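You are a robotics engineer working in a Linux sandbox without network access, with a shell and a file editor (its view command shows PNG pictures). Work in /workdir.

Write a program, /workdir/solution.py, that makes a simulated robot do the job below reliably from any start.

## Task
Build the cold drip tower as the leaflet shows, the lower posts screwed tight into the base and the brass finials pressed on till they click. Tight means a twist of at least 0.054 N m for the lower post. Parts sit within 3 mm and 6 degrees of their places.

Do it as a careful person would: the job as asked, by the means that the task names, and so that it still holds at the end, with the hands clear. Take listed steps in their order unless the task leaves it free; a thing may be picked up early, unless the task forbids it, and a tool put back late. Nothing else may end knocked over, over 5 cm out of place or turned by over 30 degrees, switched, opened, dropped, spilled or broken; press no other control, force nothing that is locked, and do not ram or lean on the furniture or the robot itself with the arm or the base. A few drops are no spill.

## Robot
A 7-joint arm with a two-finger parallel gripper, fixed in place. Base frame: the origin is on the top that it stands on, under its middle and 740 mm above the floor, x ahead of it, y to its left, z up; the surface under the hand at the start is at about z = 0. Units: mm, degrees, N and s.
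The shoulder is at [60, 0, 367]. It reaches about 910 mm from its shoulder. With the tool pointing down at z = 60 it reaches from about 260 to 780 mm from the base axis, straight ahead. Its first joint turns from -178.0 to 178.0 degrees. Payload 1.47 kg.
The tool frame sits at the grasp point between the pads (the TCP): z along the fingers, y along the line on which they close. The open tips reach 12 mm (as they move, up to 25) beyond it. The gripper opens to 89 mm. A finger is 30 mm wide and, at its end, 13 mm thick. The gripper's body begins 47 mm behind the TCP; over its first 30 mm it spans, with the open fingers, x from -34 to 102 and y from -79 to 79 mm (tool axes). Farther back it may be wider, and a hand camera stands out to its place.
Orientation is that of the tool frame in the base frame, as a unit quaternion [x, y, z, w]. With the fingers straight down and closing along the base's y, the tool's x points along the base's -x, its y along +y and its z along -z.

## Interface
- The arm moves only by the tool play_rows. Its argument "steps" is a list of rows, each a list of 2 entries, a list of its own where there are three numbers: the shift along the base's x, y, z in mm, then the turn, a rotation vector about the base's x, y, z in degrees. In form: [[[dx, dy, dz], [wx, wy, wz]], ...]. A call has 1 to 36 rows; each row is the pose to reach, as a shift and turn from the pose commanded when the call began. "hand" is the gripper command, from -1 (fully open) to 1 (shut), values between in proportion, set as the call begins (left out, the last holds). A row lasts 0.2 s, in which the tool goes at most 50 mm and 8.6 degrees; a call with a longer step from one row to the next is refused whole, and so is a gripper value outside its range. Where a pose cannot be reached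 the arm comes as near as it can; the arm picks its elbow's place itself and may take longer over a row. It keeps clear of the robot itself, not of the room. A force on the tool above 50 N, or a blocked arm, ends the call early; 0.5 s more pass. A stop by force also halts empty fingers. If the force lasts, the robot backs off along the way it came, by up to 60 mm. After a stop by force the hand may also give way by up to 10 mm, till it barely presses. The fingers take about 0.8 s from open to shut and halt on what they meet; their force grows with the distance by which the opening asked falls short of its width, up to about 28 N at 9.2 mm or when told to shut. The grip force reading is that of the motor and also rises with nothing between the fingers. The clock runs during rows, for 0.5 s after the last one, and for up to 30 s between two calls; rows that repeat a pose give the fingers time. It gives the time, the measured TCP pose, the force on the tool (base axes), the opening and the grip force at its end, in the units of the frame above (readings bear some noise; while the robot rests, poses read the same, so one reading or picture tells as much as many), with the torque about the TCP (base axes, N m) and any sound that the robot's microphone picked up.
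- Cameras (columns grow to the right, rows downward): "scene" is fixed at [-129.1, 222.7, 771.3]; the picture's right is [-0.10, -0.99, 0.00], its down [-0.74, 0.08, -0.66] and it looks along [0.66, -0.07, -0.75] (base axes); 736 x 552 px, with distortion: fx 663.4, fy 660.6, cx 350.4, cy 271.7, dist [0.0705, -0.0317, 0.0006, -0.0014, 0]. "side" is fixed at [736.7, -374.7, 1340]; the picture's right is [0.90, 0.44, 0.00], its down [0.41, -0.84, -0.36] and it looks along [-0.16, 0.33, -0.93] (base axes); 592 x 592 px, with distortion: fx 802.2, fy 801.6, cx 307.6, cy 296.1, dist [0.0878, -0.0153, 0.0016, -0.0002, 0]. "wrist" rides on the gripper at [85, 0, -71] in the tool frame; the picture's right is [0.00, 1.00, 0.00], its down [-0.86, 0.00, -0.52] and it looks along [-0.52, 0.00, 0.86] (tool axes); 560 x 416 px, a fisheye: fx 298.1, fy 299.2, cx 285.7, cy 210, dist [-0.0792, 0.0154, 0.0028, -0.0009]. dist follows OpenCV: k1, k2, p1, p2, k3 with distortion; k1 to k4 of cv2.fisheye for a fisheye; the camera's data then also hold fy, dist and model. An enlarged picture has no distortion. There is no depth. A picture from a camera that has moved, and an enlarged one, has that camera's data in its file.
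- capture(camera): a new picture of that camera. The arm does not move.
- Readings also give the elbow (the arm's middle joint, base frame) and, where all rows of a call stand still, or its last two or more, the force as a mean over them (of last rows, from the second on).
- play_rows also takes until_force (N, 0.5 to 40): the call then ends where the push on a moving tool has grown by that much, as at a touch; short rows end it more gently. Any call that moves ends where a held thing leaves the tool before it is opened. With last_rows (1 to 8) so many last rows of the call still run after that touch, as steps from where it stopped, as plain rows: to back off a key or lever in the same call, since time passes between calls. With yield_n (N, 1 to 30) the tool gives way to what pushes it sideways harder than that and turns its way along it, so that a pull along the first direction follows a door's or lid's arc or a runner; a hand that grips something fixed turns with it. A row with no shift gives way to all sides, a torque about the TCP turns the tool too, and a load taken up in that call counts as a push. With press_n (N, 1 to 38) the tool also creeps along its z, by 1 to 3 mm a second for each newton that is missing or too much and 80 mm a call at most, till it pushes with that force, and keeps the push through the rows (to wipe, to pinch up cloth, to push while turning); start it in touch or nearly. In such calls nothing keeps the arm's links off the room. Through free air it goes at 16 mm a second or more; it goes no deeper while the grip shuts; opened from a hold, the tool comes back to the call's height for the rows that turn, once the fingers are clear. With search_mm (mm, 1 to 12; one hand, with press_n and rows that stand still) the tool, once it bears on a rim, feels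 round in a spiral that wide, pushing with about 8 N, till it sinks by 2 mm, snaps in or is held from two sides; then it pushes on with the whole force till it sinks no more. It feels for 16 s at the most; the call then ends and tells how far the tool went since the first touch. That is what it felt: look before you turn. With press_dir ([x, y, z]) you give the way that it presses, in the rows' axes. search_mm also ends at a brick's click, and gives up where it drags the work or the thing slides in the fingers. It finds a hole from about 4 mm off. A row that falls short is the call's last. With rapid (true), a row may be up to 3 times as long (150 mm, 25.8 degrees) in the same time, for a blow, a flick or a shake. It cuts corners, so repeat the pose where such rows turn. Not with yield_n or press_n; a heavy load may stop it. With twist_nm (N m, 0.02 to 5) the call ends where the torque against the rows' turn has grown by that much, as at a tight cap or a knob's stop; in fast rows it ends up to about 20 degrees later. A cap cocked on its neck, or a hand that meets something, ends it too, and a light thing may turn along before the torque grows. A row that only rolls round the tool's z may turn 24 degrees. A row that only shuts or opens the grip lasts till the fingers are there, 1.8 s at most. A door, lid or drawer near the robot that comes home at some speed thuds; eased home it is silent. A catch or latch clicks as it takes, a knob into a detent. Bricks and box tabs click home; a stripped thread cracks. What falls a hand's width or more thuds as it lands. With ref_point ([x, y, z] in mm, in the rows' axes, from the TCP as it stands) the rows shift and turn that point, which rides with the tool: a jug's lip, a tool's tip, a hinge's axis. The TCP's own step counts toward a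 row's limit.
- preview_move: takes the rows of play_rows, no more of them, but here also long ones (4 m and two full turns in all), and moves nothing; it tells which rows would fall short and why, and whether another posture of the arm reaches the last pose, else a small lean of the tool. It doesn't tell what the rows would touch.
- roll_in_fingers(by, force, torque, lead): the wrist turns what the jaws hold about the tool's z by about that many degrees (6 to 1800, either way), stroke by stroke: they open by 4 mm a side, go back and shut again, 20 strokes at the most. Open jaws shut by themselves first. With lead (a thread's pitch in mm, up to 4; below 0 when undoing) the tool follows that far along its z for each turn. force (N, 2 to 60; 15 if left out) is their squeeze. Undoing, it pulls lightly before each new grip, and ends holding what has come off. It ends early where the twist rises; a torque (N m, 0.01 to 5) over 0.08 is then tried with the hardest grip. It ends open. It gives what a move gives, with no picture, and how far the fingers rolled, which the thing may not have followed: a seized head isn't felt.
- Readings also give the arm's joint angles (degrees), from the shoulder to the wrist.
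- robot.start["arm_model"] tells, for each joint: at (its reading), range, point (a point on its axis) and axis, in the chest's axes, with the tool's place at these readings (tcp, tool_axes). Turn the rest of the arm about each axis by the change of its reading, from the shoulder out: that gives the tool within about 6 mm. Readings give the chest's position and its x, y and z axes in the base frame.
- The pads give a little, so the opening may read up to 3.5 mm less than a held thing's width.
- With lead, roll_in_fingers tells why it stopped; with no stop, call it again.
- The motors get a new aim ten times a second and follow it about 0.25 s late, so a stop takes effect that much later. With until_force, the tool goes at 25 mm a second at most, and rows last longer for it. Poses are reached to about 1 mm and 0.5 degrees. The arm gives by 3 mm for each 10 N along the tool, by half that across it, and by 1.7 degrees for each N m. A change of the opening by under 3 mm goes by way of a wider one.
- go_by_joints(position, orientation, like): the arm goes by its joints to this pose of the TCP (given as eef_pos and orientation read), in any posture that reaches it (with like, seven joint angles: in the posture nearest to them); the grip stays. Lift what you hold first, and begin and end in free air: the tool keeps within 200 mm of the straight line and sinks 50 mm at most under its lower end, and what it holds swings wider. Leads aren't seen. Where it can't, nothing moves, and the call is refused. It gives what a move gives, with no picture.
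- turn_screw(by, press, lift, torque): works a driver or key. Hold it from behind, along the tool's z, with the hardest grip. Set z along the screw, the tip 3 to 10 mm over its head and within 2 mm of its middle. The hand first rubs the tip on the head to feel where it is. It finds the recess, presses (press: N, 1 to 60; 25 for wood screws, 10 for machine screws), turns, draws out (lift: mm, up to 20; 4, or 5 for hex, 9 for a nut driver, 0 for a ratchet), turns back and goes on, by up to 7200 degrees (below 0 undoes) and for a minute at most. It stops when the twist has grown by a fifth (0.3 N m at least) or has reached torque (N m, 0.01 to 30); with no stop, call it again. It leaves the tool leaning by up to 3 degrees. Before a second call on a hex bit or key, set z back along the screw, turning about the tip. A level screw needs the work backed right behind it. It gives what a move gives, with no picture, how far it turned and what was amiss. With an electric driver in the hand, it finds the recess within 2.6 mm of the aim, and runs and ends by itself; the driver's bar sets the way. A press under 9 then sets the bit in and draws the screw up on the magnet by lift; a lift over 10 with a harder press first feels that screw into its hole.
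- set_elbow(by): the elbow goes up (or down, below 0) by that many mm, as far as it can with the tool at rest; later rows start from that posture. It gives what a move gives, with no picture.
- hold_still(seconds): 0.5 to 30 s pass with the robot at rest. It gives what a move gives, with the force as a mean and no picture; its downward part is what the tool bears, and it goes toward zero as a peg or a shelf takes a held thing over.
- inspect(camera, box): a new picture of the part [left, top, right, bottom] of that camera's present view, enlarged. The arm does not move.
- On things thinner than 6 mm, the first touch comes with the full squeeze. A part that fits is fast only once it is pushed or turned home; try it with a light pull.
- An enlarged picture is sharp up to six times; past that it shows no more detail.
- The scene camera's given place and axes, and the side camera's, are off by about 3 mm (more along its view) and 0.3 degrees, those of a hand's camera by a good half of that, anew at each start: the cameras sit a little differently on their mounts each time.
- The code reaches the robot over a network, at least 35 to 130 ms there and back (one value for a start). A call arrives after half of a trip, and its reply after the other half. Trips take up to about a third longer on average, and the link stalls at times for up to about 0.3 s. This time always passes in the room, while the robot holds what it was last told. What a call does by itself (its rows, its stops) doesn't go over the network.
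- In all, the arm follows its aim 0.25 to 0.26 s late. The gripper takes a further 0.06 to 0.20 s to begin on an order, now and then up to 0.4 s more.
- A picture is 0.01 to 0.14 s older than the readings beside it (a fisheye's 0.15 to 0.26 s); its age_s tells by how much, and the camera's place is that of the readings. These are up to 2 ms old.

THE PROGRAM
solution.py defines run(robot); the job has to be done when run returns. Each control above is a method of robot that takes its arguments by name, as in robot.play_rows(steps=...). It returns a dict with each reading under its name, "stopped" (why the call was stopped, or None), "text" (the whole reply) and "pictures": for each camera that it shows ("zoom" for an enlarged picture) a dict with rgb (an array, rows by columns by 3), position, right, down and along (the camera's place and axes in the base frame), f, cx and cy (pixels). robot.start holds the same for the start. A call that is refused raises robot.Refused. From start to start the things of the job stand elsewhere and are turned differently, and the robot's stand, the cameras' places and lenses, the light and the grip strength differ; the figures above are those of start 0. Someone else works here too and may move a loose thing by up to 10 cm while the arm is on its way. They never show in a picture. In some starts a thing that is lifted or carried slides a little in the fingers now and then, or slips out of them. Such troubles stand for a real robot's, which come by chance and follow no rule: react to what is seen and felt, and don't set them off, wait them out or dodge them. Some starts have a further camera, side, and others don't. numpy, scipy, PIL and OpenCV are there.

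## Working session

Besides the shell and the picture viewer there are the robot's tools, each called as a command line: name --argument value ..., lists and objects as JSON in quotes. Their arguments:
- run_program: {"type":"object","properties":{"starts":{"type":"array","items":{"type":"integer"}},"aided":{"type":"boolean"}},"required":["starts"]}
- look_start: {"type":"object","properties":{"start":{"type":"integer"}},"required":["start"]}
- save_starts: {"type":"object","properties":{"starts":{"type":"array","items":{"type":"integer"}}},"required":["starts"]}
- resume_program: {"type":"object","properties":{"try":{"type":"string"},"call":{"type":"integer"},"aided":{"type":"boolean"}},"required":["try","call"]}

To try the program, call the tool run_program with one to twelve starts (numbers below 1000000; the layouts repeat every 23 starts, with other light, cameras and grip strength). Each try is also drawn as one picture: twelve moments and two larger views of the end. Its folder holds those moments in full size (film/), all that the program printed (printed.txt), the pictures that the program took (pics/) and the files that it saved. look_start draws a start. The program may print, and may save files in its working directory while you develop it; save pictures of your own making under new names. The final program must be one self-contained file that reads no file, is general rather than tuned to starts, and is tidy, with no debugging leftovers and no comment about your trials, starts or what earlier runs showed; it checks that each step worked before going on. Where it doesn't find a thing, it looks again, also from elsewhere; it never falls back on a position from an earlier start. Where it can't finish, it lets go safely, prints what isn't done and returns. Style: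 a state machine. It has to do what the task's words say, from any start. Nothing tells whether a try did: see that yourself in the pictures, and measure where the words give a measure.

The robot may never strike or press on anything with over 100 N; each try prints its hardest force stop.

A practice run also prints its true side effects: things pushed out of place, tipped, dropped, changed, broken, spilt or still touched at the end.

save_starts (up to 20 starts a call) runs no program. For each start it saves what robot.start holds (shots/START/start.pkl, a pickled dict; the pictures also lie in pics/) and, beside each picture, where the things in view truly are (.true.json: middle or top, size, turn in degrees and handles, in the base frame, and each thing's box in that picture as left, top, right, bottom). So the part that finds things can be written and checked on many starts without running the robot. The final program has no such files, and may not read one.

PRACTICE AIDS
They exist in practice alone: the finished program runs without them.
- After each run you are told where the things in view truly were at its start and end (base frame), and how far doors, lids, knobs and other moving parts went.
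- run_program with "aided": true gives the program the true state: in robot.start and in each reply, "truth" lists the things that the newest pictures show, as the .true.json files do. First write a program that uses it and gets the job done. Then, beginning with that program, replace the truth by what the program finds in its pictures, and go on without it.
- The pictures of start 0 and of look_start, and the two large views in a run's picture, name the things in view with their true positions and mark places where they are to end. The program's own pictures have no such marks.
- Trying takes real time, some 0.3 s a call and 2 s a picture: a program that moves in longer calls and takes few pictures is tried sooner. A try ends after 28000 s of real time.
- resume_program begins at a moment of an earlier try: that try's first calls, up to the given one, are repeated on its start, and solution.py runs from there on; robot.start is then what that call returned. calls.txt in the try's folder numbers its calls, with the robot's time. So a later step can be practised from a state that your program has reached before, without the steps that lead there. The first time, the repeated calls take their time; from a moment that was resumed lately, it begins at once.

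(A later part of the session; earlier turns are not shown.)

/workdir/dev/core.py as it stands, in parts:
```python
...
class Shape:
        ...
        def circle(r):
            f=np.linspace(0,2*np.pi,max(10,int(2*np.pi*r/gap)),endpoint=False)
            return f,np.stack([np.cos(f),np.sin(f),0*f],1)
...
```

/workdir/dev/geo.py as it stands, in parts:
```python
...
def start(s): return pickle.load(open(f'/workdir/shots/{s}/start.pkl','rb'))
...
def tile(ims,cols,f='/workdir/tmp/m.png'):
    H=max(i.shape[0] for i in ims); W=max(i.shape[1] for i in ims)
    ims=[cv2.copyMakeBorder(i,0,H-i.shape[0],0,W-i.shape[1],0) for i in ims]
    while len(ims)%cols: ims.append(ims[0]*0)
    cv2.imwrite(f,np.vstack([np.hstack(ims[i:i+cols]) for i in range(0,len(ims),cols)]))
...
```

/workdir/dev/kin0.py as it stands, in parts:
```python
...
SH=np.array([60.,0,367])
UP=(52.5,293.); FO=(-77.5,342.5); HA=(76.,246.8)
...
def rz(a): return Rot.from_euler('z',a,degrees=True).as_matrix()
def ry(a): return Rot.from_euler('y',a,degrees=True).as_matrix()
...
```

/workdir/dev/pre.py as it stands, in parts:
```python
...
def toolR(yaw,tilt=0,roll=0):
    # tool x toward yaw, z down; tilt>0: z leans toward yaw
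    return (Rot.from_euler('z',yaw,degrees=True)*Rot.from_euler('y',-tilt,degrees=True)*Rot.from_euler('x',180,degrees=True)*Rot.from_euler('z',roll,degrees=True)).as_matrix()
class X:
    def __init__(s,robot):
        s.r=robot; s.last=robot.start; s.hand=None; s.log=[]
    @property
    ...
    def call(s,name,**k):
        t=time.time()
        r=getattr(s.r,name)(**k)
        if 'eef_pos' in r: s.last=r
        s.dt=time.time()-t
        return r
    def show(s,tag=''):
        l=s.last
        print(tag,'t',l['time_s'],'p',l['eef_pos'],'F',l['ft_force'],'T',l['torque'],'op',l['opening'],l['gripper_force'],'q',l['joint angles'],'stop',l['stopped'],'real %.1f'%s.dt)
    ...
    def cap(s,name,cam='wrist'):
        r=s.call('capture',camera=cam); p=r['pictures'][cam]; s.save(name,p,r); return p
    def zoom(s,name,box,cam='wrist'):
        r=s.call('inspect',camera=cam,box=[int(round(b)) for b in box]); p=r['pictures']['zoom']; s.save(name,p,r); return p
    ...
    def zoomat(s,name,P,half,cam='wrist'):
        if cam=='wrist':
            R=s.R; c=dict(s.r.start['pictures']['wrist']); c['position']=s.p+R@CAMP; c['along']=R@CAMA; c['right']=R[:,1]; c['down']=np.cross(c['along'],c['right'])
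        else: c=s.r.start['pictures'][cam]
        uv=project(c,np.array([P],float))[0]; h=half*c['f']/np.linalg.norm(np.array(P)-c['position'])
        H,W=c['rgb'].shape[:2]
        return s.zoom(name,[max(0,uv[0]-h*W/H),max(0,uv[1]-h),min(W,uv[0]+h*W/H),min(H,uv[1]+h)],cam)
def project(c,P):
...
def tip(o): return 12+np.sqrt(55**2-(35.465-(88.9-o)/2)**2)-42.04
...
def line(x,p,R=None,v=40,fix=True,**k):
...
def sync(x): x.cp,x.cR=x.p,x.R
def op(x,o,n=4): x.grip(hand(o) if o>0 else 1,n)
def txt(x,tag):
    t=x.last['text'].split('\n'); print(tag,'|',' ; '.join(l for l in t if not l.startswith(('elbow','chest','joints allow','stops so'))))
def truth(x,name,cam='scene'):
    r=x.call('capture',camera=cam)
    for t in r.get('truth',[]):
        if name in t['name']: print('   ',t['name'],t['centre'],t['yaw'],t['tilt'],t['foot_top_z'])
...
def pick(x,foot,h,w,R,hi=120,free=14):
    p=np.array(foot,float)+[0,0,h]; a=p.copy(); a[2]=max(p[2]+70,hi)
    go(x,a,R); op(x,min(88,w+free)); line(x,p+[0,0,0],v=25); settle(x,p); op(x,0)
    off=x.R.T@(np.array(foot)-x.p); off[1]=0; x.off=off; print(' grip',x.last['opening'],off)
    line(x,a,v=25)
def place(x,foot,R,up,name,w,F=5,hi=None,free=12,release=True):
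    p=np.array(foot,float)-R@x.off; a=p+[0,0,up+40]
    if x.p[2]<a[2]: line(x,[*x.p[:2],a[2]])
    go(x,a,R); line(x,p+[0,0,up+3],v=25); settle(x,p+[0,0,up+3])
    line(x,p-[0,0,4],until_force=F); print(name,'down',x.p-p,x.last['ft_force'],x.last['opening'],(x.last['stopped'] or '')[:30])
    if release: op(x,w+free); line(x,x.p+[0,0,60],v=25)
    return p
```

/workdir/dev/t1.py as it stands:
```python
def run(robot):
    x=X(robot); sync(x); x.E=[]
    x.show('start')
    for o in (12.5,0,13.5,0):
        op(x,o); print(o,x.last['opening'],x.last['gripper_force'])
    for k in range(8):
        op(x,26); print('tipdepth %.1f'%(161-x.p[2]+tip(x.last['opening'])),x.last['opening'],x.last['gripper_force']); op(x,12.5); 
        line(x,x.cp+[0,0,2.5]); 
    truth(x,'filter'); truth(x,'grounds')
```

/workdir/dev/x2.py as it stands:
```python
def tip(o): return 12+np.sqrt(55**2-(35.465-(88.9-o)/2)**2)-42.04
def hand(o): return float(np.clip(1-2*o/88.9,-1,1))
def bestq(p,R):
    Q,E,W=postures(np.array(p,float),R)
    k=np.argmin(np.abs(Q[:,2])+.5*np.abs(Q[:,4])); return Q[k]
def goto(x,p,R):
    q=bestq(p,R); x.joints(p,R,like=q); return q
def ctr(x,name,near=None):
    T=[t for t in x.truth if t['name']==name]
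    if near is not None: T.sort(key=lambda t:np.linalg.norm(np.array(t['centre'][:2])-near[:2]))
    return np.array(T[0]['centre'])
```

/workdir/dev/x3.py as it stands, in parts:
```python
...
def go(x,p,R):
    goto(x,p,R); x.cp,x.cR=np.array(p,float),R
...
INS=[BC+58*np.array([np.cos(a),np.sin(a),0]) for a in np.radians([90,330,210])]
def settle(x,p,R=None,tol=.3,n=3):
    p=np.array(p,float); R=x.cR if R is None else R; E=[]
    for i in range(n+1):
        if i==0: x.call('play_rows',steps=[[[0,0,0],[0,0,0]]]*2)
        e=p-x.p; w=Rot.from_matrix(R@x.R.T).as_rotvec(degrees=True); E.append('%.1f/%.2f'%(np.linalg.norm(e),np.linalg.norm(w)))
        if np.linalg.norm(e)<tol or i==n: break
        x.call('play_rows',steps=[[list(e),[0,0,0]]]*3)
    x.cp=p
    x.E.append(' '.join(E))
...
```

resume_program --try "013_start21" --call 138 --aided true

```text
start 21: the program crashed; ended at 400 s after 0 calls; force stops 0; side effects: none; picture: runs/014_start21/film.png
truly, at the start (base frame, mm): upper post middle [575.0, 193.0, 62.0], turned 0.0 degrees; upper post middle [625.0, 193.0, 62.0], turned 0.0 degrees; upper post middle [675.0, 193.0, 62.0], turned 0.0 degrees; wide holed shelf middle [250.0, 11.0, 30.0], turned 0.0 degrees; narrow holed shelf middle [830.0, 11.0, 30.0], turned 0.0 degrees; small glass carafe middle [361.0, -22.0, 46.0], turned 0.0 degrees; grounds glass middle [330.0, 132.0, 44.0], turned -73.0 degrees; ceramic filter middle [218.0, 235.0, 34.0], turned 120.0 degrees; drip spreader middle [310.0, 241.0, 23.0], turned 97.0 degrees; brass drip valve middle [659.0, -38.0, 35.0], turned 106.0 degrees; water glass middle [638.0, 287.0, 43.0], turned -157.0 degrees; walnut tower lid middle [865.0, 184.0, 27.0], turned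 -94.0 degrees; lower post middle [405.0, 193.0, 76.0], turned 0.0 degrees; brass finial middle [766.0, 108.0, 24.0], turned -70.0 degrees; lower post middle [455.0, 193.0, 76.0], turned 0.0 degrees; brass finial middle [428.0, 112.0, 24.0], turned -57.0 degrees
truly, at the end (base frame, mm): upper post middle [575.0, 193.0, 62.0], turned 0.0 degrees; upper post middle [625.0, 193.0, 62.0], turned 0.0 degrees; upper post middle [675.0, 193.0, 62.0], turned 0.0 degrees; wide holed shelf middle [540.0, 21.0, 124.0], turned 0.0 degrees; narrow holed shelf middle [830.0, 11.0, 30.0], turned 0.0 degrees; small glass carafe middle [540.0, 22.0, 57.0], turned 0.0 degrees; grounds glass middle [540.0, 22.0, 130.0], turned -73.0 degrees; ceramic filter middle [228.0, 291.0, 13.0], turned -165.0 degrees; drip spreader middle [310.0, 241.0, 23.0], turned 97.0 degrees; brass drip valve middle [659.0, -38.0, 35.0], turned 106.0 degrees; water glass middle [638.0, 287.0, 43.0], turned -157.0 degrees; walnut tower lid middle [865.0, 184.0, 27.0], turned -94.0 degrees; lower post middle [540.0, 79.0, 83.0], turned 4.0 degrees; brass finial middle [766.0, 108.0, 24.0], turned -70.0 degrees; lower post middle [590.0, -8.0, 83.0], turned -9.0 degrees; lower post middle [490.0, -8.0, 83.0], turned -20.0 degrees
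Traceback (most recent call last):
  File "solution.py", line 168, in run
    x.show('start')
    ~~~~~~^^^^^^^^^
  File "solution.py", line 25, in show
    print(tag,'t',l['time_s'],'p',l['eef_pos'],'F',l['ft_force'],'T',l['torque'],'op',l['opening'],l['gripper_force'],'q',l['joint angles'],'stop',l['stopped'],'real %.1f'%s.dt)
                                                                                                                                                                            ^^^^
AttributeError: 'X' object has no attribute 'dt'
```

```bash
cd /workdir; sed -i 's/s.hand=None; s.log=\[\]/s.hand=None; s.log=[]; s.dt=0/' dev/xlib.py dev/pre.py; cat dev/pre.py dev/t1.py > solution.py
```

```text
(no output)
```

resume_program --try "013_start21" --call 138 --aided true

```text
start 21: the program ran to its end; ended at 441 s after 30 calls; force stops 0; side effects: none; picture: runs/015_start21/film.png
truly, at the start (base frame, mm): upper post middle [575.0, 193.0, 62.0], turned 0.0 degrees; upper post middle [625.0, 193.0, 62.0], turned 0.0 degrees; upper post middle [675.0, 193.0, 62.0], turned 0.0 degrees; wide holed shelf middle [250.0, 11.0, 30.0], turned 0.0 degrees; narrow holed shelf middle [830.0, 11.0, 30.0], turned 0.0 degrees; small glass carafe middle [361.0, -22.0, 46.0], turned 0.0 degrees; grounds glass middle [330.0, 132.0, 44.0], turned -73.0 degrees; ceramic filter middle [218.0, 235.0, 34.0], turned 120.0 degrees; drip spreader middle [310.0, 241.0, 23.0], turned 97.0 degrees; brass drip valve middle [659.0, -38.0, 35.0], turned 106.0 degrees; water glass middle [638.0, 287.0, 43.0], turned -157.0 degrees; walnut tower lid middle [865.0, 184.0, 27.0], turned -94.0 degrees; lower post middle [405.0, 193.0, 76.0],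 turned 0.0 degrees; brass finial middle [766.0, 108.0, 24.0], turned -70.0 degrees; lower post middle [455.0, 193.0, 76.0], turned 0.0 degrees; brass finial middle [428.0, 112.0, 24.0], turned -57.0 degrees
truly, at the end (base frame, mm): upper post middle [575.0, 193.0, 62.0], turned 0.0 degrees; upper post middle [625.0, 193.0, 62.0], turned 0.0 degrees; upper post middle [675.0, 193.0, 62.0], turned 0.0 degrees; wide holed shelf middle [540.0, 21.0, 124.0], turned 0.0 degrees; narrow holed shelf middle [830.0, 11.0, 30.0], turned 0.0 degrees; small glass carafe middle [540.0, 22.0, 57.0], turned 0.0 degrees; grounds glass middle [540.0, 20.0, 130.0], turned -74.0 degrees; ceramic filter middle [228.0, 291.0, 13.0], turned -165.0 degrees; drip spreader middle [310.0, 241.0, 23.0], turned 97.0 degrees; brass drip valve middle [659.0, -38.0, 35.0], turned 106.0 degrees; water glass middle [638.0, 287.0, 43.0], turned -157.0 degrees; walnut tower lid middle [865.0, 184.0, 27.0], turned -94.0 degrees; lower post middle [540.0, 79.0, 83.0], turned 4.0 degrees; brass finial middle [766.0, 108.0, 24.0], turned -70.0 degrees; lower post middle [590.0, -8.0, 83.0], turned -9.0 degrees; brass finial middle [428.0, 112.0, 24.0], turned -57.0 degrees
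start t 400.4 p [538.9, 20.9, 165.2] F [0.2, -0.5, 0.2] T [0.0, 0.0, 0.01] op 0.0 22.2 q [8.6, 16.2, -6.1, 125.9, 2.5, 38.1, 0.8] stop None real 0.0
12.5 12.6 0.0
0 0.0 23.4
13.5 13.4 0.0
0 0.0 22.5
tipdepth 21.0 24.4 0.0
tipdepth 18.6 24.9 0.1
tipdepth 16.3 25.3 0.0
tipdepth 14.3 25.5 0.1
tipdepth 11.1 25.2 0.1
tipdepth 9.1 25.5 0.0
tipdepth 7.4 25.7 0.1
tipdepth 0.9 25.9 0.1
    ceramic filter [228.0, 291.0, 13.0] -165.0 110 [-18.0, 43.0]
    grounds glass [540.0, 20.0, 130.0] -74.0 0 [98.0, 161.0]
```

```bash
cd /workdir; cat > dev/t1.py <<'E'
def run(robot):
    x=X(robot); sync(x); x.E=[]
    truth(x,'filter')
    R=toolR(0)
    pick(x,[218,235,12],44-8+tip(12),12,toolR(45)); x.show('lifted'); x.zoom('h0',[200,170,370,340]); truth(x,'filter')
    place(x,[540,21,107.3],R,55,'filter',12,release=False); x.zoom('h1',[200,170,370,340]); truth(x,'filter')
    op(x,15.5); txt(x,'open'); x.zoom('h2',[200,170,370,340]);
    line(x,x.p+[0,0,8],v=10); txt(x,'up'); x.zoom('h3',[200,170,370,340]); truth(x,'filter'); truth(x,'grounds')
    op(x,19); txt(x,'open'); line(x,x.p+[0,0,50],v=20); txt(x,'up'); truth(x,'filter'); truth(x,'grounds')
    print(x.E)
E
cat dev/pre.py dev/t1.py > solution.py
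```

```text
(no output)
```

resume_program --try "013_start21" --call 121 --aided true

```text
start 21: the program ran to its end; ended at 404 s after 30 calls; force stops 0; side effects: dt chamber is still touched; picture: runs/016_start21/film.png
truly, at the start (base frame, mm): upper post middle [575.0, 193.0, 62.0], turned 0.0 degrees; upper post middle [625.0, 193.0, 62.0], turned 0.0 degrees; upper post middle [675.0, 193.0, 62.0], turned 0.0 degrees; wide holed shelf middle [250.0, 11.0, 30.0], turned 0.0 degrees; narrow holed shelf middle [830.0, 11.0, 30.0], turned 0.0 degrees; small glass carafe middle [361.0, -22.0, 46.0], turned 0.0 degrees; grounds glass middle [330.0, 132.0, 44.0], turned -73.0 degrees; ceramic filter middle [218.0, 235.0, 34.0], turned 120.0 degrees; drip spreader middle [310.0, 241.0, 23.0], turned 97.0 degrees; brass drip valve middle [659.0, -38.0, 35.0], turned 106.0 degrees; water glass middle [638.0, 287.0, 43.0], turned -157.0 degrees; walnut tower lid middle [865.0, 184.0, 27.0], turned -94.0 degrees; lower post middle [405.0, 193.0, 76.0], turned 0.0 degrees; brass finial middle [766.0, 108.0, 24.0], turned -70.0 degrees; lower post middle [455.0, 193.0, 76.0], turned 0.0 degrees; brass finial middle [428.0, 112.0, 24.0], turned -57.0 degrees
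truly, at the end (base frame, mm): upper post middle [575.0, 193.0, 62.0], turned 0.0 degrees; upper post middle [625.0, 193.0, 62.0], turned 0.0 degrees; upper post middle [675.0, 193.0, 62.0], turned 0.0 degrees; wide holed shelf middle [539.0, 21.0, 124.0], turned 0.0 degrees; narrow holed shelf middle [830.0, 11.0, 30.0], turned 0.0 degrees; small glass carafe middle [540.0, 22.0, 57.0], turned 0.0 degrees; grounds glass middle [538.0, 20.0, 186.0], turned -73.0 degrees; ceramic filter middle [538.0, 20.0, 186.0], turned 75.0 degrees; drip spreader middle [310.0, 241.0, 23.0], turned 97.0 degrees; brass drip valve middle [659.0, -38.0, 35.0], turned 106.0 degrees; water glass middle [638.0, 287.0, 43.0], turned -157.0 degrees; walnut tower lid middle [865.0, 184.0, 27.0], turned -94.0 degrees; lower post middle [540.0, 79.0, 83.0], turned 4.0 degrees; brass finial middle [766.0, 108.0, 24.0], turned -70.0 degrees; lower post middle [590.0, -8.0, 83.0], turned -9.0 degrees; brass finial middle [428.0, 112.0, 24.0], turned -57.0 degrees
    ceramic filter [218.0, 235.0, 34.0] 120.0 0 [12.0, 56.0]
 grip 11.9 [ 0.15  0.   60.9 ]
lifted t 384.8 p [217.2, 235.4, 142.4] F [0.8, -1.4, -0.2] T [0.04, 0.02, -0.01] op 11.9 27.9 q [58.2, -12.3, -2.2, 166.6, -1.3, 25.7, 12.3] stop None real 2.6
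    ceramic filter [217.0, 236.0, 104.0] 120.0 0 [82.0, 126.0]
filter down [ 0.25 -0.1   0.4 ] [0.0, -0.4, 0.2] 11.9 stopped in row 3: the force on
    ceramic filter [540.0, 21.0, 130.0] 75.0 0 [108.0, 152.0]
open | time_s: 400.3 ; eef_pos: [540.1, 20.9, 168.7] ; orientation: [1.0, -0.001, -0.001, -0.001] ; ft_force: [0.1, 0.7, 1.3] ; mean force: [-0.29, 0.06, 0.52] ; torque: [-0.01, 0.01, -0.02] ; opening: 14.8 ; gripper_force: 0.1 ; joint angles: [6.8, 15.8, -4.4, 125.6, 2.0, 38.8, 1.1]
up | time_s: 401.4 ; eef_pos: [538.7, 21.4, 175.8] ; orientation: [1.0, -0.001, -0.001, -0.001] ; ft_force: [0.3, 0.6, -1.0] ; torque: [0.0, -0.01, -0.03] ; opening: 14.8 ; gripper_force: 0.0 ; joint angles: [6.9, 14.8, -4.4, 125.6, 1.9, 39.7, 1.3]
    ceramic filter [539.0, 21.0, 137.0] 75.0 0 [115.0, 159.0]
    grounds glass [539.0, 21.0, 137.0] -73.0 0 [105.0, 169.0]
open | time_s: 402.9 ; eef_pos: [538.6, 21.5, 175.5] ; orientation: [1.0, -0.001, -0.001, -0.001] ; ft_force: [-0.4, -0.3, 0.0] ; mean force: [0.33, -0.09, -0.66] ; torque: [0.01, -0.03, -0.03] ; opening: 17.8 ; gripper_force: 0.0 ; joint angles: [6.9, 14.8, -4.4, 125.7, 1.9, 39.7, 1.3]
up | time_s: 404.3 ; eef_pos: [537.0, 20.4, 225.8] ; orientation: [1.0, -0.001, -0.001, -0.001] ; ft_force: [0.3, -0.4, -1.2] ; torque: [-0.01, -0.01, 0.03] ; opening: 17.8 ; gripper_force: 0.0 ; joint angles: [6.9, 9.1, -4.6, 123.7, 1.1, 47.3, 1.7]
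    ceramic filter [538.0, 20.0, 186.0] 75.0 1 [164.0, 209.0]
    grounds glass [538.0, 20.0, 186.0] -73.0 1 [154.0, 218.0]
['0.9/0.00 0.2/0.00', '1.4/0.00 1.4/0.00 0.5/0.00 1.0/0.00']
```

```bash
cd /workdir; python3 - <<'E'
s=open('dev/x3.py').read()
i=s.index('def settle')
s=s[:i]+'''
def rows(x,d,n,**k):
    u=np.arange(1,n+1)/n
    return x.call('play_rows',steps=[[list(np.array(d)*a),[0,0,0]] for a in u],**k)
def creep(x,p,way=np.array([0,0,-1.]),stops=(12,6,0)):
    p=np.array(p,float); E=[]
    line(x,p-way*stops[0],v=30); rows(x,[0,0,0],1)
    for a,b in zip(stops,stops[1:]):
        E.append(x.p-(p-way*a)); rows(x,p-way*b-x.p,2); rows(x,[0,0,0],1)
    E.append(x.p-(p-way*stops[-1])); x.cp=p-way*stops[-1]
    x.E.append(np.array(E))
def pick(x,foot,h,w,R,hi=120,free=14):
    p=np.array(foot,float)+[0,0,h]; a=p.copy(); a[2]=max(p[2]+70,hi)
    if x.p[2]<a[2]: line(x,[*x.p[:2],a[2]])
    go(x,a,R); op(x,min(88,w+free)); creep(x,p); op(x,0)
    off=x.R.T@(np.array(foot)-x.p); off[1]=0; x.off=off; print(' grip',x.last['opening'],off)
    line(x,a,v=25)
def place(x,foot,R,up,name,w,F=5,free=12,release=True,past=4):
    p=np.array(foot,float)-R@x.off; a=p+[0,0,up+40]
    if x.p[2]<a[2]: line(x,[*x.p[:2],a[2]])
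    go(x,a,R); creep(x,p+[0,0,up+3])
    line(x,p-[0,0,past],until_force=F); print(name,'down',x.p-p,x.last['ft_force'],x.last['opening'],(x.last['stopped'] or '')[:30],[l for l in x.last['text'].split('\\n') if 'sound' in l or 'heard' in l])
    if release: op(x,w+free); line(x,x.p+[0,0,60],v=25)
    return p
'''
open('dev/x3.py','w').write(s)
E
cat dev/xlib.py dev/kin0.py dev/x2.py <(sed -n '/^def aim/,/^def run/p' dev/e4.py | head -n -1) dev/x3.py > dev/pre.py
cat > dev/t1.py <<'E'
def run(robot):
    x=X(robot); sync(x); x.E=[]
    R=toolR(0)
    pick(x,[218,235,12],44-6+tip(12),12,toolR(45))
    place(x,[540,21,123.5],R,40,'filter',12,past=0); truth(x,'filter')
    pick(x,[309.3,241.5,12],21-10+tip(20),20,toolR(45),hi=220); place(x,[540,21,155],R,7,'spreader',20); truth(x,'spreader')
    for px,I,yaw in ((575,INS[0],90),(625,INS[1],-30),(675,INS[2],30)):
        pick(x,[px,193,12],72,15,toolR(0),hi=330); place(x,[*I[:2],128],toolR(yaw),16,'upper',15)
    truth(x,'upper')
    np.savetxt('E.txt',np.array(x.E).reshape(len(x.E),-1),fmt='%5.1f')
    # narrow shelf
    c=np.array([830,11,26.]); R=toolR(0,45); d=5.5
    corner=np.array([-15,0,tip(60)])
    p=c+[0,-41,8-d]-R@corner
    line(x,[*x.p[:2],330]); go(x,p+[0,0,100],R); op(x,74); creep(x,p); x.show('pre'); x.zoomat('n0',c,90,'scene'); op(x,0); x.show('narrow grip'); x.zoomat('n1',c,90,'scene')
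    x.off=x.R.T@(c-x.p); line(x,p+[0,0,20],v=10); truth(x,'narrow');  line(x,p+[0,0,260],v=25); x.show('up'); truth(x,'narrow'); x.zoom('h_narrow',[60,0,476,416])
E
cat dev/pre.py dev/t1.py > solution.py
```

```text
(no output)
```

resume_program --try "013_start21" --call 121 --aided true

```text
start 21: the program crashed; ended at 527 s after 116 calls; force stops 0; side effects: dt upper1 is still touched; picture: runs/017_start21/film.png
truly, at the start (base frame, mm): upper post middle [575.0, 193.0, 62.0], turned 0.0 degrees; upper post middle [625.0, 193.0, 62.0], turned 0.0 degrees; upper post middle [675.0, 193.0, 62.0], turned 0.0 degrees; wide holed shelf middle [250.0, 11.0, 30.0], turned 0.0 degrees; narrow holed shelf middle [830.0, 11.0, 30.0], turned 0.0 degrees; small glass carafe middle [361.0, -22.0, 46.0], turned 0.0 degrees; grounds glass middle [330.0, 132.0, 44.0], turned -73.0 degrees; ceramic filter middle [218.0, 235.0, 34.0], turned 120.0 degrees; drip spreader middle [310.0, 241.0, 23.0], turned 97.0 degrees; brass drip valve middle [659.0, -38.0, 35.0], turned 106.0 degrees; water glass middle [638.0, 287.0, 43.0], turned -157.0 degrees; walnut tower lid middle [865.0, 184.0, 27.0], turned -94.0 degrees; lower post middle [405.0, 193.0, 76.0], turned 0.0 degrees; brass finial middle [766.0, 108.0, 24.0], turned -70.0 degrees; lower post middle [455.0, 193.0, 76.0], turned 0.0 degrees; brass finial middle [428.0, 112.0, 24.0], turned -57.0 degrees
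truly, at the end (base frame, mm): upper post middle [540.0, 79.0, 178.0], turned 89.0 degrees; upper post middle [589.0, -12.0, 179.0], turned -42.0 degrees; upper post middle [490.0, -8.0, 178.0], turned 30.0 degrees; wide holed shelf middle [540.0, 21.0, 124.0], turned 0.0 degrees; narrow holed shelf middle [830.0, 11.0, 30.0], turned 0.0 degrees; ceramic filter middle [541.0, 22.0, 130.0], turned 78.0 degrees; drip spreader middle [541.0, 20.0, 166.0], turned 53.0 degrees; brass drip valve middle [659.0, -38.0, 35.0], turned 106.0 degrees; water glass middle [638.0, 287.0, 43.0], turned -157.0 degrees; walnut tower lid middle [865.0, 184.0, 27.0], turned -94.0 degrees; brass finial middle [766.0, 108.0, 24.0], turned -70.0 degrees; lower post middle [590.0, -8.0, 83.0], turned -10.0 degrees; brass finial middle [428.0, 112.0, 24.0], turned -57.0 degrees; brass finial middle [745.0, 180.0, 24.0], turned 1.0 degrees; drip tower base middle [540.0, 21.0, 22.0], turned 0.0 degrees; cold drip tower board middle [540.0, 83.0, 21.0], turned 0.0 degrees
 grip 12.0 [-0.21  0.   62.2 ]
filter down [ 0.29 -0.5   0.6 ] [0.4, -0.2, -0.1] 12.0  []
    ceramic filter [541.0, 21.0, 130.0] 78.0 0 [108.0, 152.0]
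 grip 19.4 [ 0.78  0.   36.3 ]
spreader down [0.38 0.3  0.2 ] [0.7, -1.1, 0.7] 19.4 stopped in row 1: the force on []
    drip spreader [540.0, 21.0, 166.0] 53.0 0 [155.0, 176.0]
 grip 14.7 [ 0.84  0.   71.7 ]
upper down [0.3  0.34 0.3 ] [-0.3, -0.6, 0.7] 14.7 stopped in row 1: the force on []
 grip 14.8 [ 0.96  0.   72.2 ]
upper down [0.6  0.12 0.2 ] [-0.3, -0.8, 0.7] 14.8 stopped in row 1: the force on []
 grip 14.8 [ 0.3  0.  72.4]
upper down [ 0.79 -0.25  0.6 ] [0.2, 0.8, 1.4] 14.8 stopped in row 1: the force on []
    upper post [540.0, 79.0, 178.0] 90.0 0 [128.0, 228.0]
    upper post [591.0, -8.0, 178.0] -38.0 0 [128.0, 228.0]
    upper post [490.0, -8.0, 178.0] 30.0 0 [128.0, 228.0]
Traceback (most recent call last):
  File "solution.py", line 183, in run
    line(x,[*x.p[:2],330]); go(x,p+[0,0,100],R); op(x,74); creep(x,p); x.show('pre'); x.zoomat('n0',c,90,'scene'); op(x,0); x.show('narrow grip'); x.zoomat('n1',c,90,'scene')
                                                           ~~~~~^^^^^
  File "solution.py", line 153, in creep
    E.append(x.p-(p-way*a)); rows(x,p-way*b-x.p,2); rows(x,[0,0,0],1)
                             ~~~~^^^^^^^^^^^^^^^^^
  File "solution.py", line 148, in rows
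    return x.call('play_rows',steps=[[list(np.array(d)*a),[0,0,0]] for a in u],**k)
           ~~~~~~^^^^^^^^^^^^^^^^^^^^^^^^^^^^^^^^^^^^^^^^^^^^^^^^^^^^^^^^^^^^^^^^^^
  File "solution.py", line 19, in call
    r=getattr(s.r,name)(**k)
Refused: row 1 steps farther than a row can; nothing moved
```

```bash
cd /workdir; cat runs/017_start21/E.txt; tail -12 runs/017_start21/calls.txt | tr '\n' ';'; python3 -c "
import cv2; im=cv2.imread('runs/017_start21/film.png'); cv2.imwrite('tmp/m.png',im[600:])"
```

```text
  0.9  -0.5  -1.3  -0.2   0.5   1.0  -0.5   0.4   0.1
  0.3   0.9   1.2  -1.1  -0.6   0.0   0.8  -0.5  -0.2
  0.3   1.0   0.1   0.4  -0.7   0.0  -0.3  -0.8   0.2
  0.1  -0.3   1.5   0.1   0.3  -1.1   0.1   0.6  -0.1
  0.9  -0.1   0.5  -0.3   0.6  -0.3  -0.8  -0.2  -0.3
 -0.3  -0.5   0.9   0.6   0.4  -0.2  -0.4  -0.7  -0.9
  0.5   0.6   0.8   0.2  -1.0  -0.9  -1.2   0.4   0.2
 -0.5   1.1   0.5  -0.3  -0.5  -0.2   0.2  -0.4  -0.0
 -1.0   0.9  -0.4   0.8  -1.3  -0.1  -0.3   0.5   0.6
  0.4  -0.3  -0.2  -0.2   0.3   0.3  -0.6  -0.2  -0.8
225 513.0 s play_rows;226 514.6 s play_rows;227 516.4 s play_rows;228 517.7 s play_rows;229 517.8 s capture;230 519.0 s play_rows;231 521.1 s go_by_joints;232 523.0 s play_rows;233 524.2 s play_rows;234 524.9 s play_rows;235 525.8 s play_rows;236 526.6 s play_rows;
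```

View /workdir/tmp/m.png

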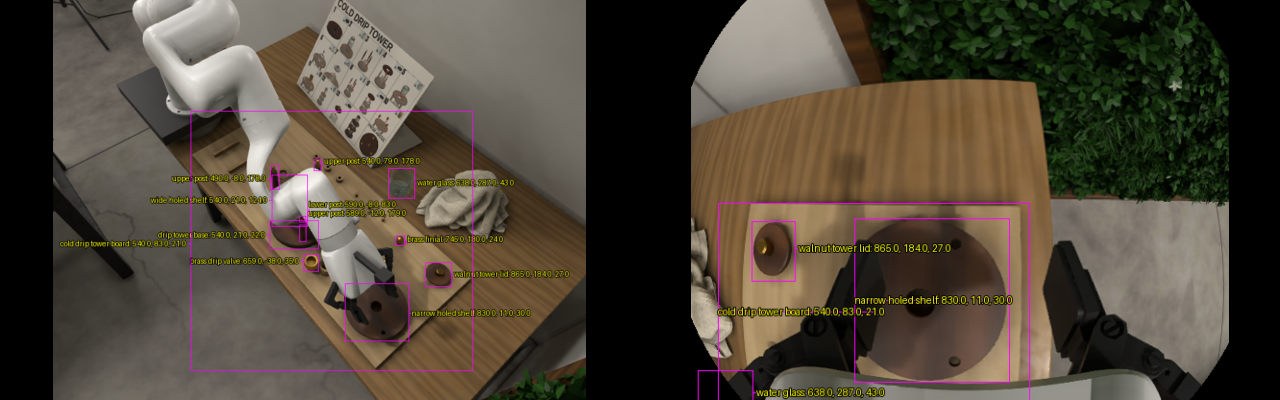

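```bash
cd /workdir; cat > dev/t1.py <<'E'
def run(robot):
    x=X(robot); sync(x); x.E=[]
    d=x.p.copy(); d[2]=330; line(x,d)
    p=np.array([540,60,230.]); go(x,p,toolR(0))
    def watch(tag,n=4):
        L=[x.p-x.cp]
        for i in range(n): x.call('hold_still',seconds=.5+.5*(i>1)); L.append(x.p-x.cp)
        print(tag,*L)
    watch('go')
    for d in ([0,0,-40],[0,0,-6],[.5,0,0],[.5,0,0],[0,.5,0],[0,.5,0],[-1,-1,0],[0,0,-6],[0,0,20],[0,0,-20]):
        rows(x,d,3); x.cp=x.cp+d; watch(d)
    c=np.array([830,11,26.]); R=toolR(0,45); d=5.5
    corner=np.array([-15,0,tip(60)])
    p=c+[0,-41,8-d]-R@corner
    go(x,p+[0,0,100],R); op(x,74); creep(x,p); x.show('pre'); x.zoomat('n0',c,90,'scene'); op(x,0); x.show('narrow grip'); x.zoomat('n1',c,90,'scene')
    x.off=x.R.T@(c-x.p); line(x,p+[0,0,20],v=10); truth(x,'narrow');  line(x,p+[0,0,260],v=25); x.show('up'); truth(x,'narrow'); x.zoom('h_narrow',[60,0,476,416])
    go(x,[450,-50,300],toolR(-30,45)); go(x,[600,100,300],toolR(30,45)); x.show('moved'); truth(x,'narrow')
E
cat dev/pre.py dev/t1.py > solution.py
```

```text
(no output)
```

run_program --starts '[21]' --aided true

```text
start 21: the program ran to its end; ended at 93 s after 75 calls; force stops 0; side effects: none; picture: runs/018_start21/film.png
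truly, at the start (base frame, mm): upper post middle [575.0, 193.0, 62.0], turned 0.0 degrees; upper post middle [625.0, 193.0, 62.0], turned 0.0 degrees; upper post middle [675.0, 193.0, 62.0], turned 0.0 degrees; wide holed shelf middle [250.0, 11.0, 30.0], turned 0.0 degrees; narrow holed shelf middle [830.0, 11.0, 30.0], turned 0.0 degrees; small glass carafe middle [361.0, -22.0, 46.0], turned 0.0 degrees; grounds glass middle [330.0, 132.0, 44.0], turned -73.0 degrees; ceramic filter middle [218.0, 235.0, 34.0], turned 120.0 degrees; drip spreader middle [310.0, 241.0, 23.0], turned 97.0 degrees; brass drip valve middle [659.0, -38.0, 35.0], turned 106.0 degrees; water glass middle [638.0, 287.0, 43.0], turned -157.0 degrees; walnut tower lid middle [865.0, 184.0, 27.0], turned -94.0 degrees; lower post middle [405.0, 193.0, 76.0], turned 0.0 degrees; brass finial middle [766.0, 108.0, 24.0], turned -70.0 degrees; lower post middle [455.0, 193.0, 76.0], turned 0.0 degrees; brass finial middle [428.0, 112.0, 24.0], turned -57.0 degrees
truly, at the end (base frame, mm): upper post middle [575.0, 193.0, 62.0], turned 0.0 degrees; upper post middle [625.0, 193.0, 62.0], turned 0.0 degrees; upper post middle [675.0, 193.0, 62.0], turned 0.0 degrees; wide holed shelf middle [250.0, 11.0, 30.0], turned 0.0 degrees; narrow holed shelf middle [792.0, 13.0, 30.0], turned -3.0 degrees; small glass carafe middle [361.0, -22.0, 46.0], turned 0.0 degrees; grounds glass middle [330.0, 132.0, 44.0], turned -73.0 degrees; ceramic filter middle [218.0, 235.0, 34.0], turned 120.0 degrees; drip spreader middle [310.0, 241.0, 23.0], turned 97.0 degrees; brass drip valve middle [659.0, -38.0, 35.0], turned 106.0 degrees; water glass middle [638.0, 287.0, 43.0], turned -157.0 degrees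; walnut tower lid middle [865.0, 184.0, 27.0], turned -94.0 degrees; lower post middle [405.0, 193.0, 76.0], turned 0.0 degrees; brass finial middle [766.0, 108.0, 24.0], turned -70.0 degrees; lower post middle [455.0, 193.0, 76.0], turned 0.0 degrees; brass finial middle [428.0, 112.0, 24.0], turned -57.0 degrees
go [-0.1 -0.5  0. ] [-0.2  0.   0.1] [-0.2  0.   0.1] [-0.2  0.   0.1] [-0.2  0.   0.1]
[0, 0, -40] [-1.   0.6  0.4] [-0.9  0.5  0.9] [-0.9  0.5  0.9] [-0.9  0.5  0.9] [-0.9  0.5  0.9]
[0, 0, -6] [-0.3  0.3 -0.5] [-0.3  0.5 -0.3] [-0.3  0.5 -0.3] [-0.3  0.5 -0.3] [-0.3  0.5 -0.3]
[0.5, 0, 0] [-0.1 -0.5 -0.4] [-0.2 -0.4 -0.4] [-0.2 -0.4 -0.4] [-0.2 -0.4 -0.4] [-0.2 -0.4 -0.4]
[0.5, 0, 0] [-0.7 -0.4 -0.4] [-0.7 -0.4 -0.4] [-0.7 -0.4 -0.4] [-0.7 -0.4 -0.4] [-0.7 -0.4 -0.4]
[0, 0.5, 0] [0.2 0.  0.6] [ 0.2 -0.1  0.6] [ 0.2 -0.1  0.7] [ 0.2 -0.1  0.6] [ 0.2 -0.1  0.6]
[0, 0.5, 0] [-0.2  1.1  0.5] [-0.1  1.   0.5] [-0.1  1.   0.5] [-0.1  1.   0.5] [-0.1  1.   0.5]
[-1, -1, 0] [-0.3  0.2  0.3] [-0.3  0.3  0.3] [-0.3  0.3  0.3] [-0.3  0.3  0.3] [-0.3  0.3  0.3]
[0, 0, -6] [-0.6 -0.4 -0.1] [-0.4  0.1  0.2] [-0.4  0.1  0.2] [-0.4  0.1  0.2] [-0.4  0.1  0.2]
[0, 0, 20] [-0.7  0.3  0.3] [-0.6  0.2  0.2] [-0.6  0.2  0.2] [-0.6  0.2  0.2] [-0.6  0.2  0.2]
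[0, 0, -20] [-0.3  0.3  0.2] [-0.3  0.2  0.2] [-0.3  0.2  0.2] [-0.3  0.2  0.2] [-0.3  0.2  0.2]
pre t 82.5 p [825.9, -30.3, 54.2] F [-0.2, 0.0, -0.8] T [0.01, -0.01, 0.0] op 74.0 0.1 q [-5.1, 68.6, 3.2, 79.7, -2.4, -13.2, -2.5] stop None real 0.5
narrow grip t 84.4 p [825.6, -30.4, 54.6] F [1.4, -1.3, 1.7] T [0.09, 0.01, -0.06] op 58.4 27.8 q [-5.2, 68.5, 3.4, 79.8, -2.4, -13.4, -2.4] stop None real 3.0
    narrow holed shelf [830.0, 11.0, 49.0] 1.0 0 [45.0, 53.0]
up t 89.3 p [825.9, -30.7, 314.2] F [0.8, 0.5, 0.5] T [-0.04, 0.02, 0.03] op 58.4 27.5 q [-6.5, 36.2, 4.8, 89.8, -1.8, 9.0, -2.0] stop None real 4.4
    narrow holed shelf [829.0, 11.0, 289.0] 1.0 0 [285.0, 294.0]
moved t 93.3 p [599.8, 99.8, 301.0] F [-0.2, -0.1, 1.3] T [-0.05, 0.0, -0.07] op 0.0 22.9 q [-4.7, 13.1, -3.1, 119.0, -108.4, -27.6, 82.0] stop None real 1.3
    narrow holed shelf [792.0, 13.0, 30.0] -3.0 0 [26.0, 34.0]
```

```bash
cd /workdir; python3 - <<'E'
s=open('dev/x3.py').read()
i=s.index('def creep'); j=s.index('def pick')
s=s[:i]+'''def creep(x,p):
    line(x,p+np.array([0,0,6]),v=30); line(x,p,v=5)
'''+s[j:]
open('dev/x3.py','w').write(s)
E
cat dev/xlib.py dev/kin0.py dev/x2.py <(sed -n '/^def aim/,/^def run/p' dev/e4.py | head -n -1) dev/x3.py > dev/pre.py
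cat > dev/t1.py <<'E'
def run(robot):
    x=X(robot); sync(x); x.E=[]
    c=np.array([830,11,26.]); R=toolR(35,45); d=5.
    corner=np.array([-15,0,tip(60)])
    p=c+41*R[:,1]+[0,0,8-d]-R@corner
    line(x,[*x.p[:2],330]); go(x,p+[0,0,260],R); op(x,74); creep(x,p); x.show('pre'); x.cap('arm1','scene'); op(x,0); x.show('narrow grip')
    x.off=x.R.T@(c-x.p); line(x,p+[0,0,250],v=25); x.show('up'); truth(x,'narrow')
    foot=np.array([540,21,208.]); p=foot-R@x.off
    line(x,p+[0,0,60],v=20); x.show('over'); x.call('hold_still',seconds=.5); x.zoom('h_narrow',[60,0,476,416]); truth(x,'narrow')
    creep(x,p+[0,0,23]); line(x,p-[0,0,3],until_force=4); print('narrow',x.p-p,x.last['opening'],x.last['stopped']); op(x,70); line(x,x.p+[0,0,60]); truth(x,'narrow'); truth(x,'upper')
    x.cap('arm2','scene')
    for f,I,yaw in (([428,112,12],INS[0],0),([765,108.7,12],INS[1],0),([745,180,12],INS[2],0)):
        tl=20 if f[0]>700 else 0
        pick(x,f,6+tip(18),18,toolR(10 if tl else 0,0),hi=330); p=place(x,[*I[:2],216],toolR(yaw),12,'finial',18,release=False,F=4)
        for F in (8,12,18):
            line(x,p-[0,0,12],until_force=F); txt(x,'press %d %.1f'%(F,x.p[2]-p[2]))
        op(x,30); line(x,x.p+[0,0,60]); truth(x,'finial')
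        break
E
cat dev/pre.py dev/t1.py > solution.py
```

```text
(no output)
```

resume_program --try "017_start21" --call 229 --aided true

```text
start 21: the program ran to its end; ended at 573 s after 38 calls; force stops 0; side effects: none; picture: runs/019_start21/film.png
truly, at the start (base frame, mm): upper post middle [575.0, 193.0, 62.0], turned 0.0 degrees; upper post middle [625.0, 193.0, 62.0], turned 0.0 degrees; upper post middle [675.0, 193.0, 62.0], turned 0.0 degrees; wide holed shelf middle [250.0, 11.0, 30.0], turned 0.0 degrees; narrow holed shelf middle [830.0, 11.0, 30.0], turned 0.0 degrees; small glass carafe middle [361.0, -22.0, 46.0], turned 0.0 degrees; grounds glass middle [330.0, 132.0, 44.0], turned -73.0 degrees; ceramic filter middle [218.0, 235.0, 34.0], turned 120.0 degrees; drip spreader middle [310.0, 241.0, 23.0], turned 97.0 degrees; brass drip valve middle [659.0, -38.0, 35.0], turned 106.0 degrees; water glass middle [638.0, 287.0, 43.0], turned -157.0 degrees; walnut tower lid middle [865.0, 184.0, 27.0], turned -94.0 degrees; lower post middle [405.0, 193.0, 76.0], turned 0.0 degrees; brass finial middle [766.0, 108.0, 24.0], turned -70.0 degrees; lower post middle [455.0, 193.0, 76.0], turned 0.0 degrees; brass finial middle [428.0, 112.0, 24.0], turned -57.0 degrees
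truly, at the end (base frame, mm): upper post middle [540.0, 79.0, 178.0], turned 90.0 degrees; upper post middle [590.0, -8.0, 178.0], turned -23.0 degrees; upper post middle [490.0, -8.0, 178.0], turned 30.0 degrees; wide holed shelf middle [540.0, 21.0, 124.0], turned 0.0 degrees; narrow holed shelf middle [540.0, 21.0, 212.0], turned 0.0 degrees; ceramic filter middle [540.0, 21.0, 130.0], turned 78.0 degrees; drip spreader middle [541.0, 22.0, 166.0], turned 52.0 degrees; brass drip valve middle [659.0, -38.0, 35.0], turned 106.0 degrees; water glass middle [638.0, 287.0, 43.0], turned -157.0 degrees; walnut tower lid middle [865.0, 184.0, 27.0], turned -94.0 degrees; brass finial middle [766.0, 108.0, 24.0], turned -70.0 degrees; lower post middle [590.0, -8.0, 83.0], turned -9.0 degrees; brass finial middle [540.0, 79.0, 229.0], turned -57.0 degrees; brass finial middle [745.0, 180.0, 24.0], turned 1.0 degrees; drip tower base middle [540.0, 21.0, 22.0], turned 0.0 degrees; cold drip tower board middle [540.0, 83.0, 21.0], turned 0.0 degrees
re t 527.0 p [850.0, -24.9, 53.5] F [0.8, -0.1, -0.2] T [0.02, 0.02, 0.0] op 73.7 0.1 q [-12.6, 75.7, 13.6, 55.7, 49.9, 25.1, -89.6] stop None real 1.0
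narrow grip t 528.9 p [850.1, -25.4, 54.4] F [0.5, -0.4, 2.6] T [0.06, -0.08, -0.04] op 58.2 27.9 q [-12.7, 75.8, 13.6, 55.4, 49.9, 25.4, -89.4] stop None real 5.1
up t 532.4 p [849.7, -25.3, 305.1] F [0.0, 0.8, -0.2] T [-0.03, 0.0, -0.01] op 58.2 27.6 q [-11.3, 47.7, 6.5, 65.8, 41.4, 39.4, -69.5] stop None real 6.8
    narrow holed shelf [829.0, 11.0, 281.0] 1.0 0 [276.0, 285.0]
over t 537.4 p [560.5, -15.4, 297.2] F [-0.5, 0.3, -0.3] T [-0.02, -0.03, 0.01] op 58.2 27.8 q [-21.0, -4.9, 11.9, 138.2, 72.5, 32.5, -102.9] stop None real 6.5
    narrow holed shelf [539.0, 21.0, 273.0] 1.0 0 [269.0, 277.0]
narrow [0.4  0.14 0.33] 58.2 stopped in row 1: the force on the tool changed by as much as was asked; the commanded pose now lies on the row's line, as far along as the tool got
    narrow holed shelf [540.0, 21.0, 212.0] 0.0 0 [208.0, 216.0]
    upper post [540.0, 79.0, 178.0] 90.0 0 [128.0, 228.0]
    upper post [590.0, -8.0, 178.0] -23.0 0 [128.0, 228.0]
    upper post [490.0, -8.0, 178.0] 30.0 0 [128.0, 228.0]
 grip 17.6 [-0.46  0.   30.6 ]
finial down [ 0.54 -0.7   0.5 ] [0.3, -0.3, 0.0] 17.6 stopped in row 1: the force on ['heard: snap']
press 8 0.4 | time_s: 567.8 ; eef_pos: [541.2, 78.6, 247.0] ; orientation: [1.0, -0.001, 0.0, 0.0] ; ft_force: [-0.6, 1.1, 1.4] ; torque: [0.01, 0.03, -0.01] ; opening: 17.6 ; gripper_force: 27.9 ; joint angles: [8.7, 8.8, 0.5, 120.1, -0.1, 51.1, 9.4] ; stopped in row 1: the force on the tool changed by as much as was asked; the commanded pose now lies on the row's line, as far along as the tool got
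press 12 0.3 | time_s: 569.0 ; eef_pos: [541.9, 78.2, 246.9] ; orientation: [1.0, -0.001, 0.001, -0.001] ; ft_force: [-0.4, 0.3, 0.2] ; torque: [0.06, 0.03, 0.04] ; opening: 17.6 ; gripper_force: 27.6 ; joint angles: [8.7, 8.8, 0.6, 120.2, 0.0, 50.9, 9.3] ; stopped in row 1: the force on the tool changed by as much as was asked; the commanded pose now lies on the row's line, as far along as the tool got
press 18 0.1 | time_s: 570.1 ; eef_pos: [543.5, 79.4, 246.7] ; orientation: [1.0, -0.002, 0.011, -0.001] ; ft_force: [-1.8, -0.1, 16.7] ; torque: [-0.07, 0.02, 0.0] ; opening: 17.6 ; gripper_force: 27.6 ; joint angles: [8.8, 8.5, 0.6, 120.8, -0.2, 49.5, 9.6]
    brass finial [766.0, 108.0, 24.0] -70.0 0 [12.0, 36.0]
    brass finial [540.0, 79.0, 229.0] -57.0 0 [217.0, 241.0]
```

```bash
cd /workdir; cat > tmp/a1.py <<'E'
import sys; sys.path.insert(0,'/workdir/dev')
from geo import *
from kin0 import *
def frames(q):
    R1=rz(q[0]); R2=R1@ry(q[1]); R3=R2@rz(q[2]); E=SH+R3@[UP[0],0,UP[1]]
    R4=R3@ry(q[3]); W=E+R4@[FO[0],0,FO[1]]; R5=R4@rz(q[4]); R6=R5@ry(q[5]); p=W+R6@[-HA[0],0,HA[1]]
    return {2:(SH,R2),3:(E,R3),4:(E,R4),5:(W,R5),6:(W,R6),7:(p,R6@rz(q[6]+180))}
S=[(2,0,0,0,62),(2,0,65,0,58),(2,0,55,70,52),(2,0,15,140,52),(3,-52,0,-110,52),(3,-30,0,-55,52),(3,0,0,0,54),
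(4,0,-65,0,50),(4,-40,-62,50,45),(4,-70,-25,105,45),(4,-77,0,160,45),(5,0,0,-150,43),(5,0,25,-100,36),(5,0,50,-50,34),(5,0,55,0,44),(6,0,0,0,44),(6,-40,0,0,42),(6,-76,0,-5,43),(6,-76,0,35,43),(6,-76,0,75,43),(6,-76,0,115,43)]
if len(sys.argv)>1: exec(open(sys.argv[1]).read())
ims=[]
D=[(d['pic'],d['state']) for d in map(load,['runs/019_start21/arm1.pkl','runs/019_start21/arm2.pkl','runs/008_start21/arm2.pkl'])]
for s,cam in ((21,'scene'),(3,'scene'),(5,'scene'),(7,'scene'),(9,'scene'),(12,'scene')):
    st=start(s); D.append((st['pictures'][cam],st))
for c,st in D:
    F=frames(st['joint angles']); im=c['rgb'][...,::-1].copy()
    for l,x,y,z,r in S:
        P=F[l][0]+F[l][1]@[x,y,z]; u=project(c,P[None])[0]; d=(P-c['position'])@c['along']
        if d>50 and np.abs(u).max()<3000: cv2.circle(im,(int(u[0]),int(u[1])),int(r*c['f']/d),{2:(0,0,255),3:(0,160,0),4:(255,0,0),5:(0,160,255),6:(255,0,255)}[l],1,cv2.LINE_AA)
    ims.append(im)
tile(ims,3)
E
python3 tmp/a1.py
```

```text
(no output)
```

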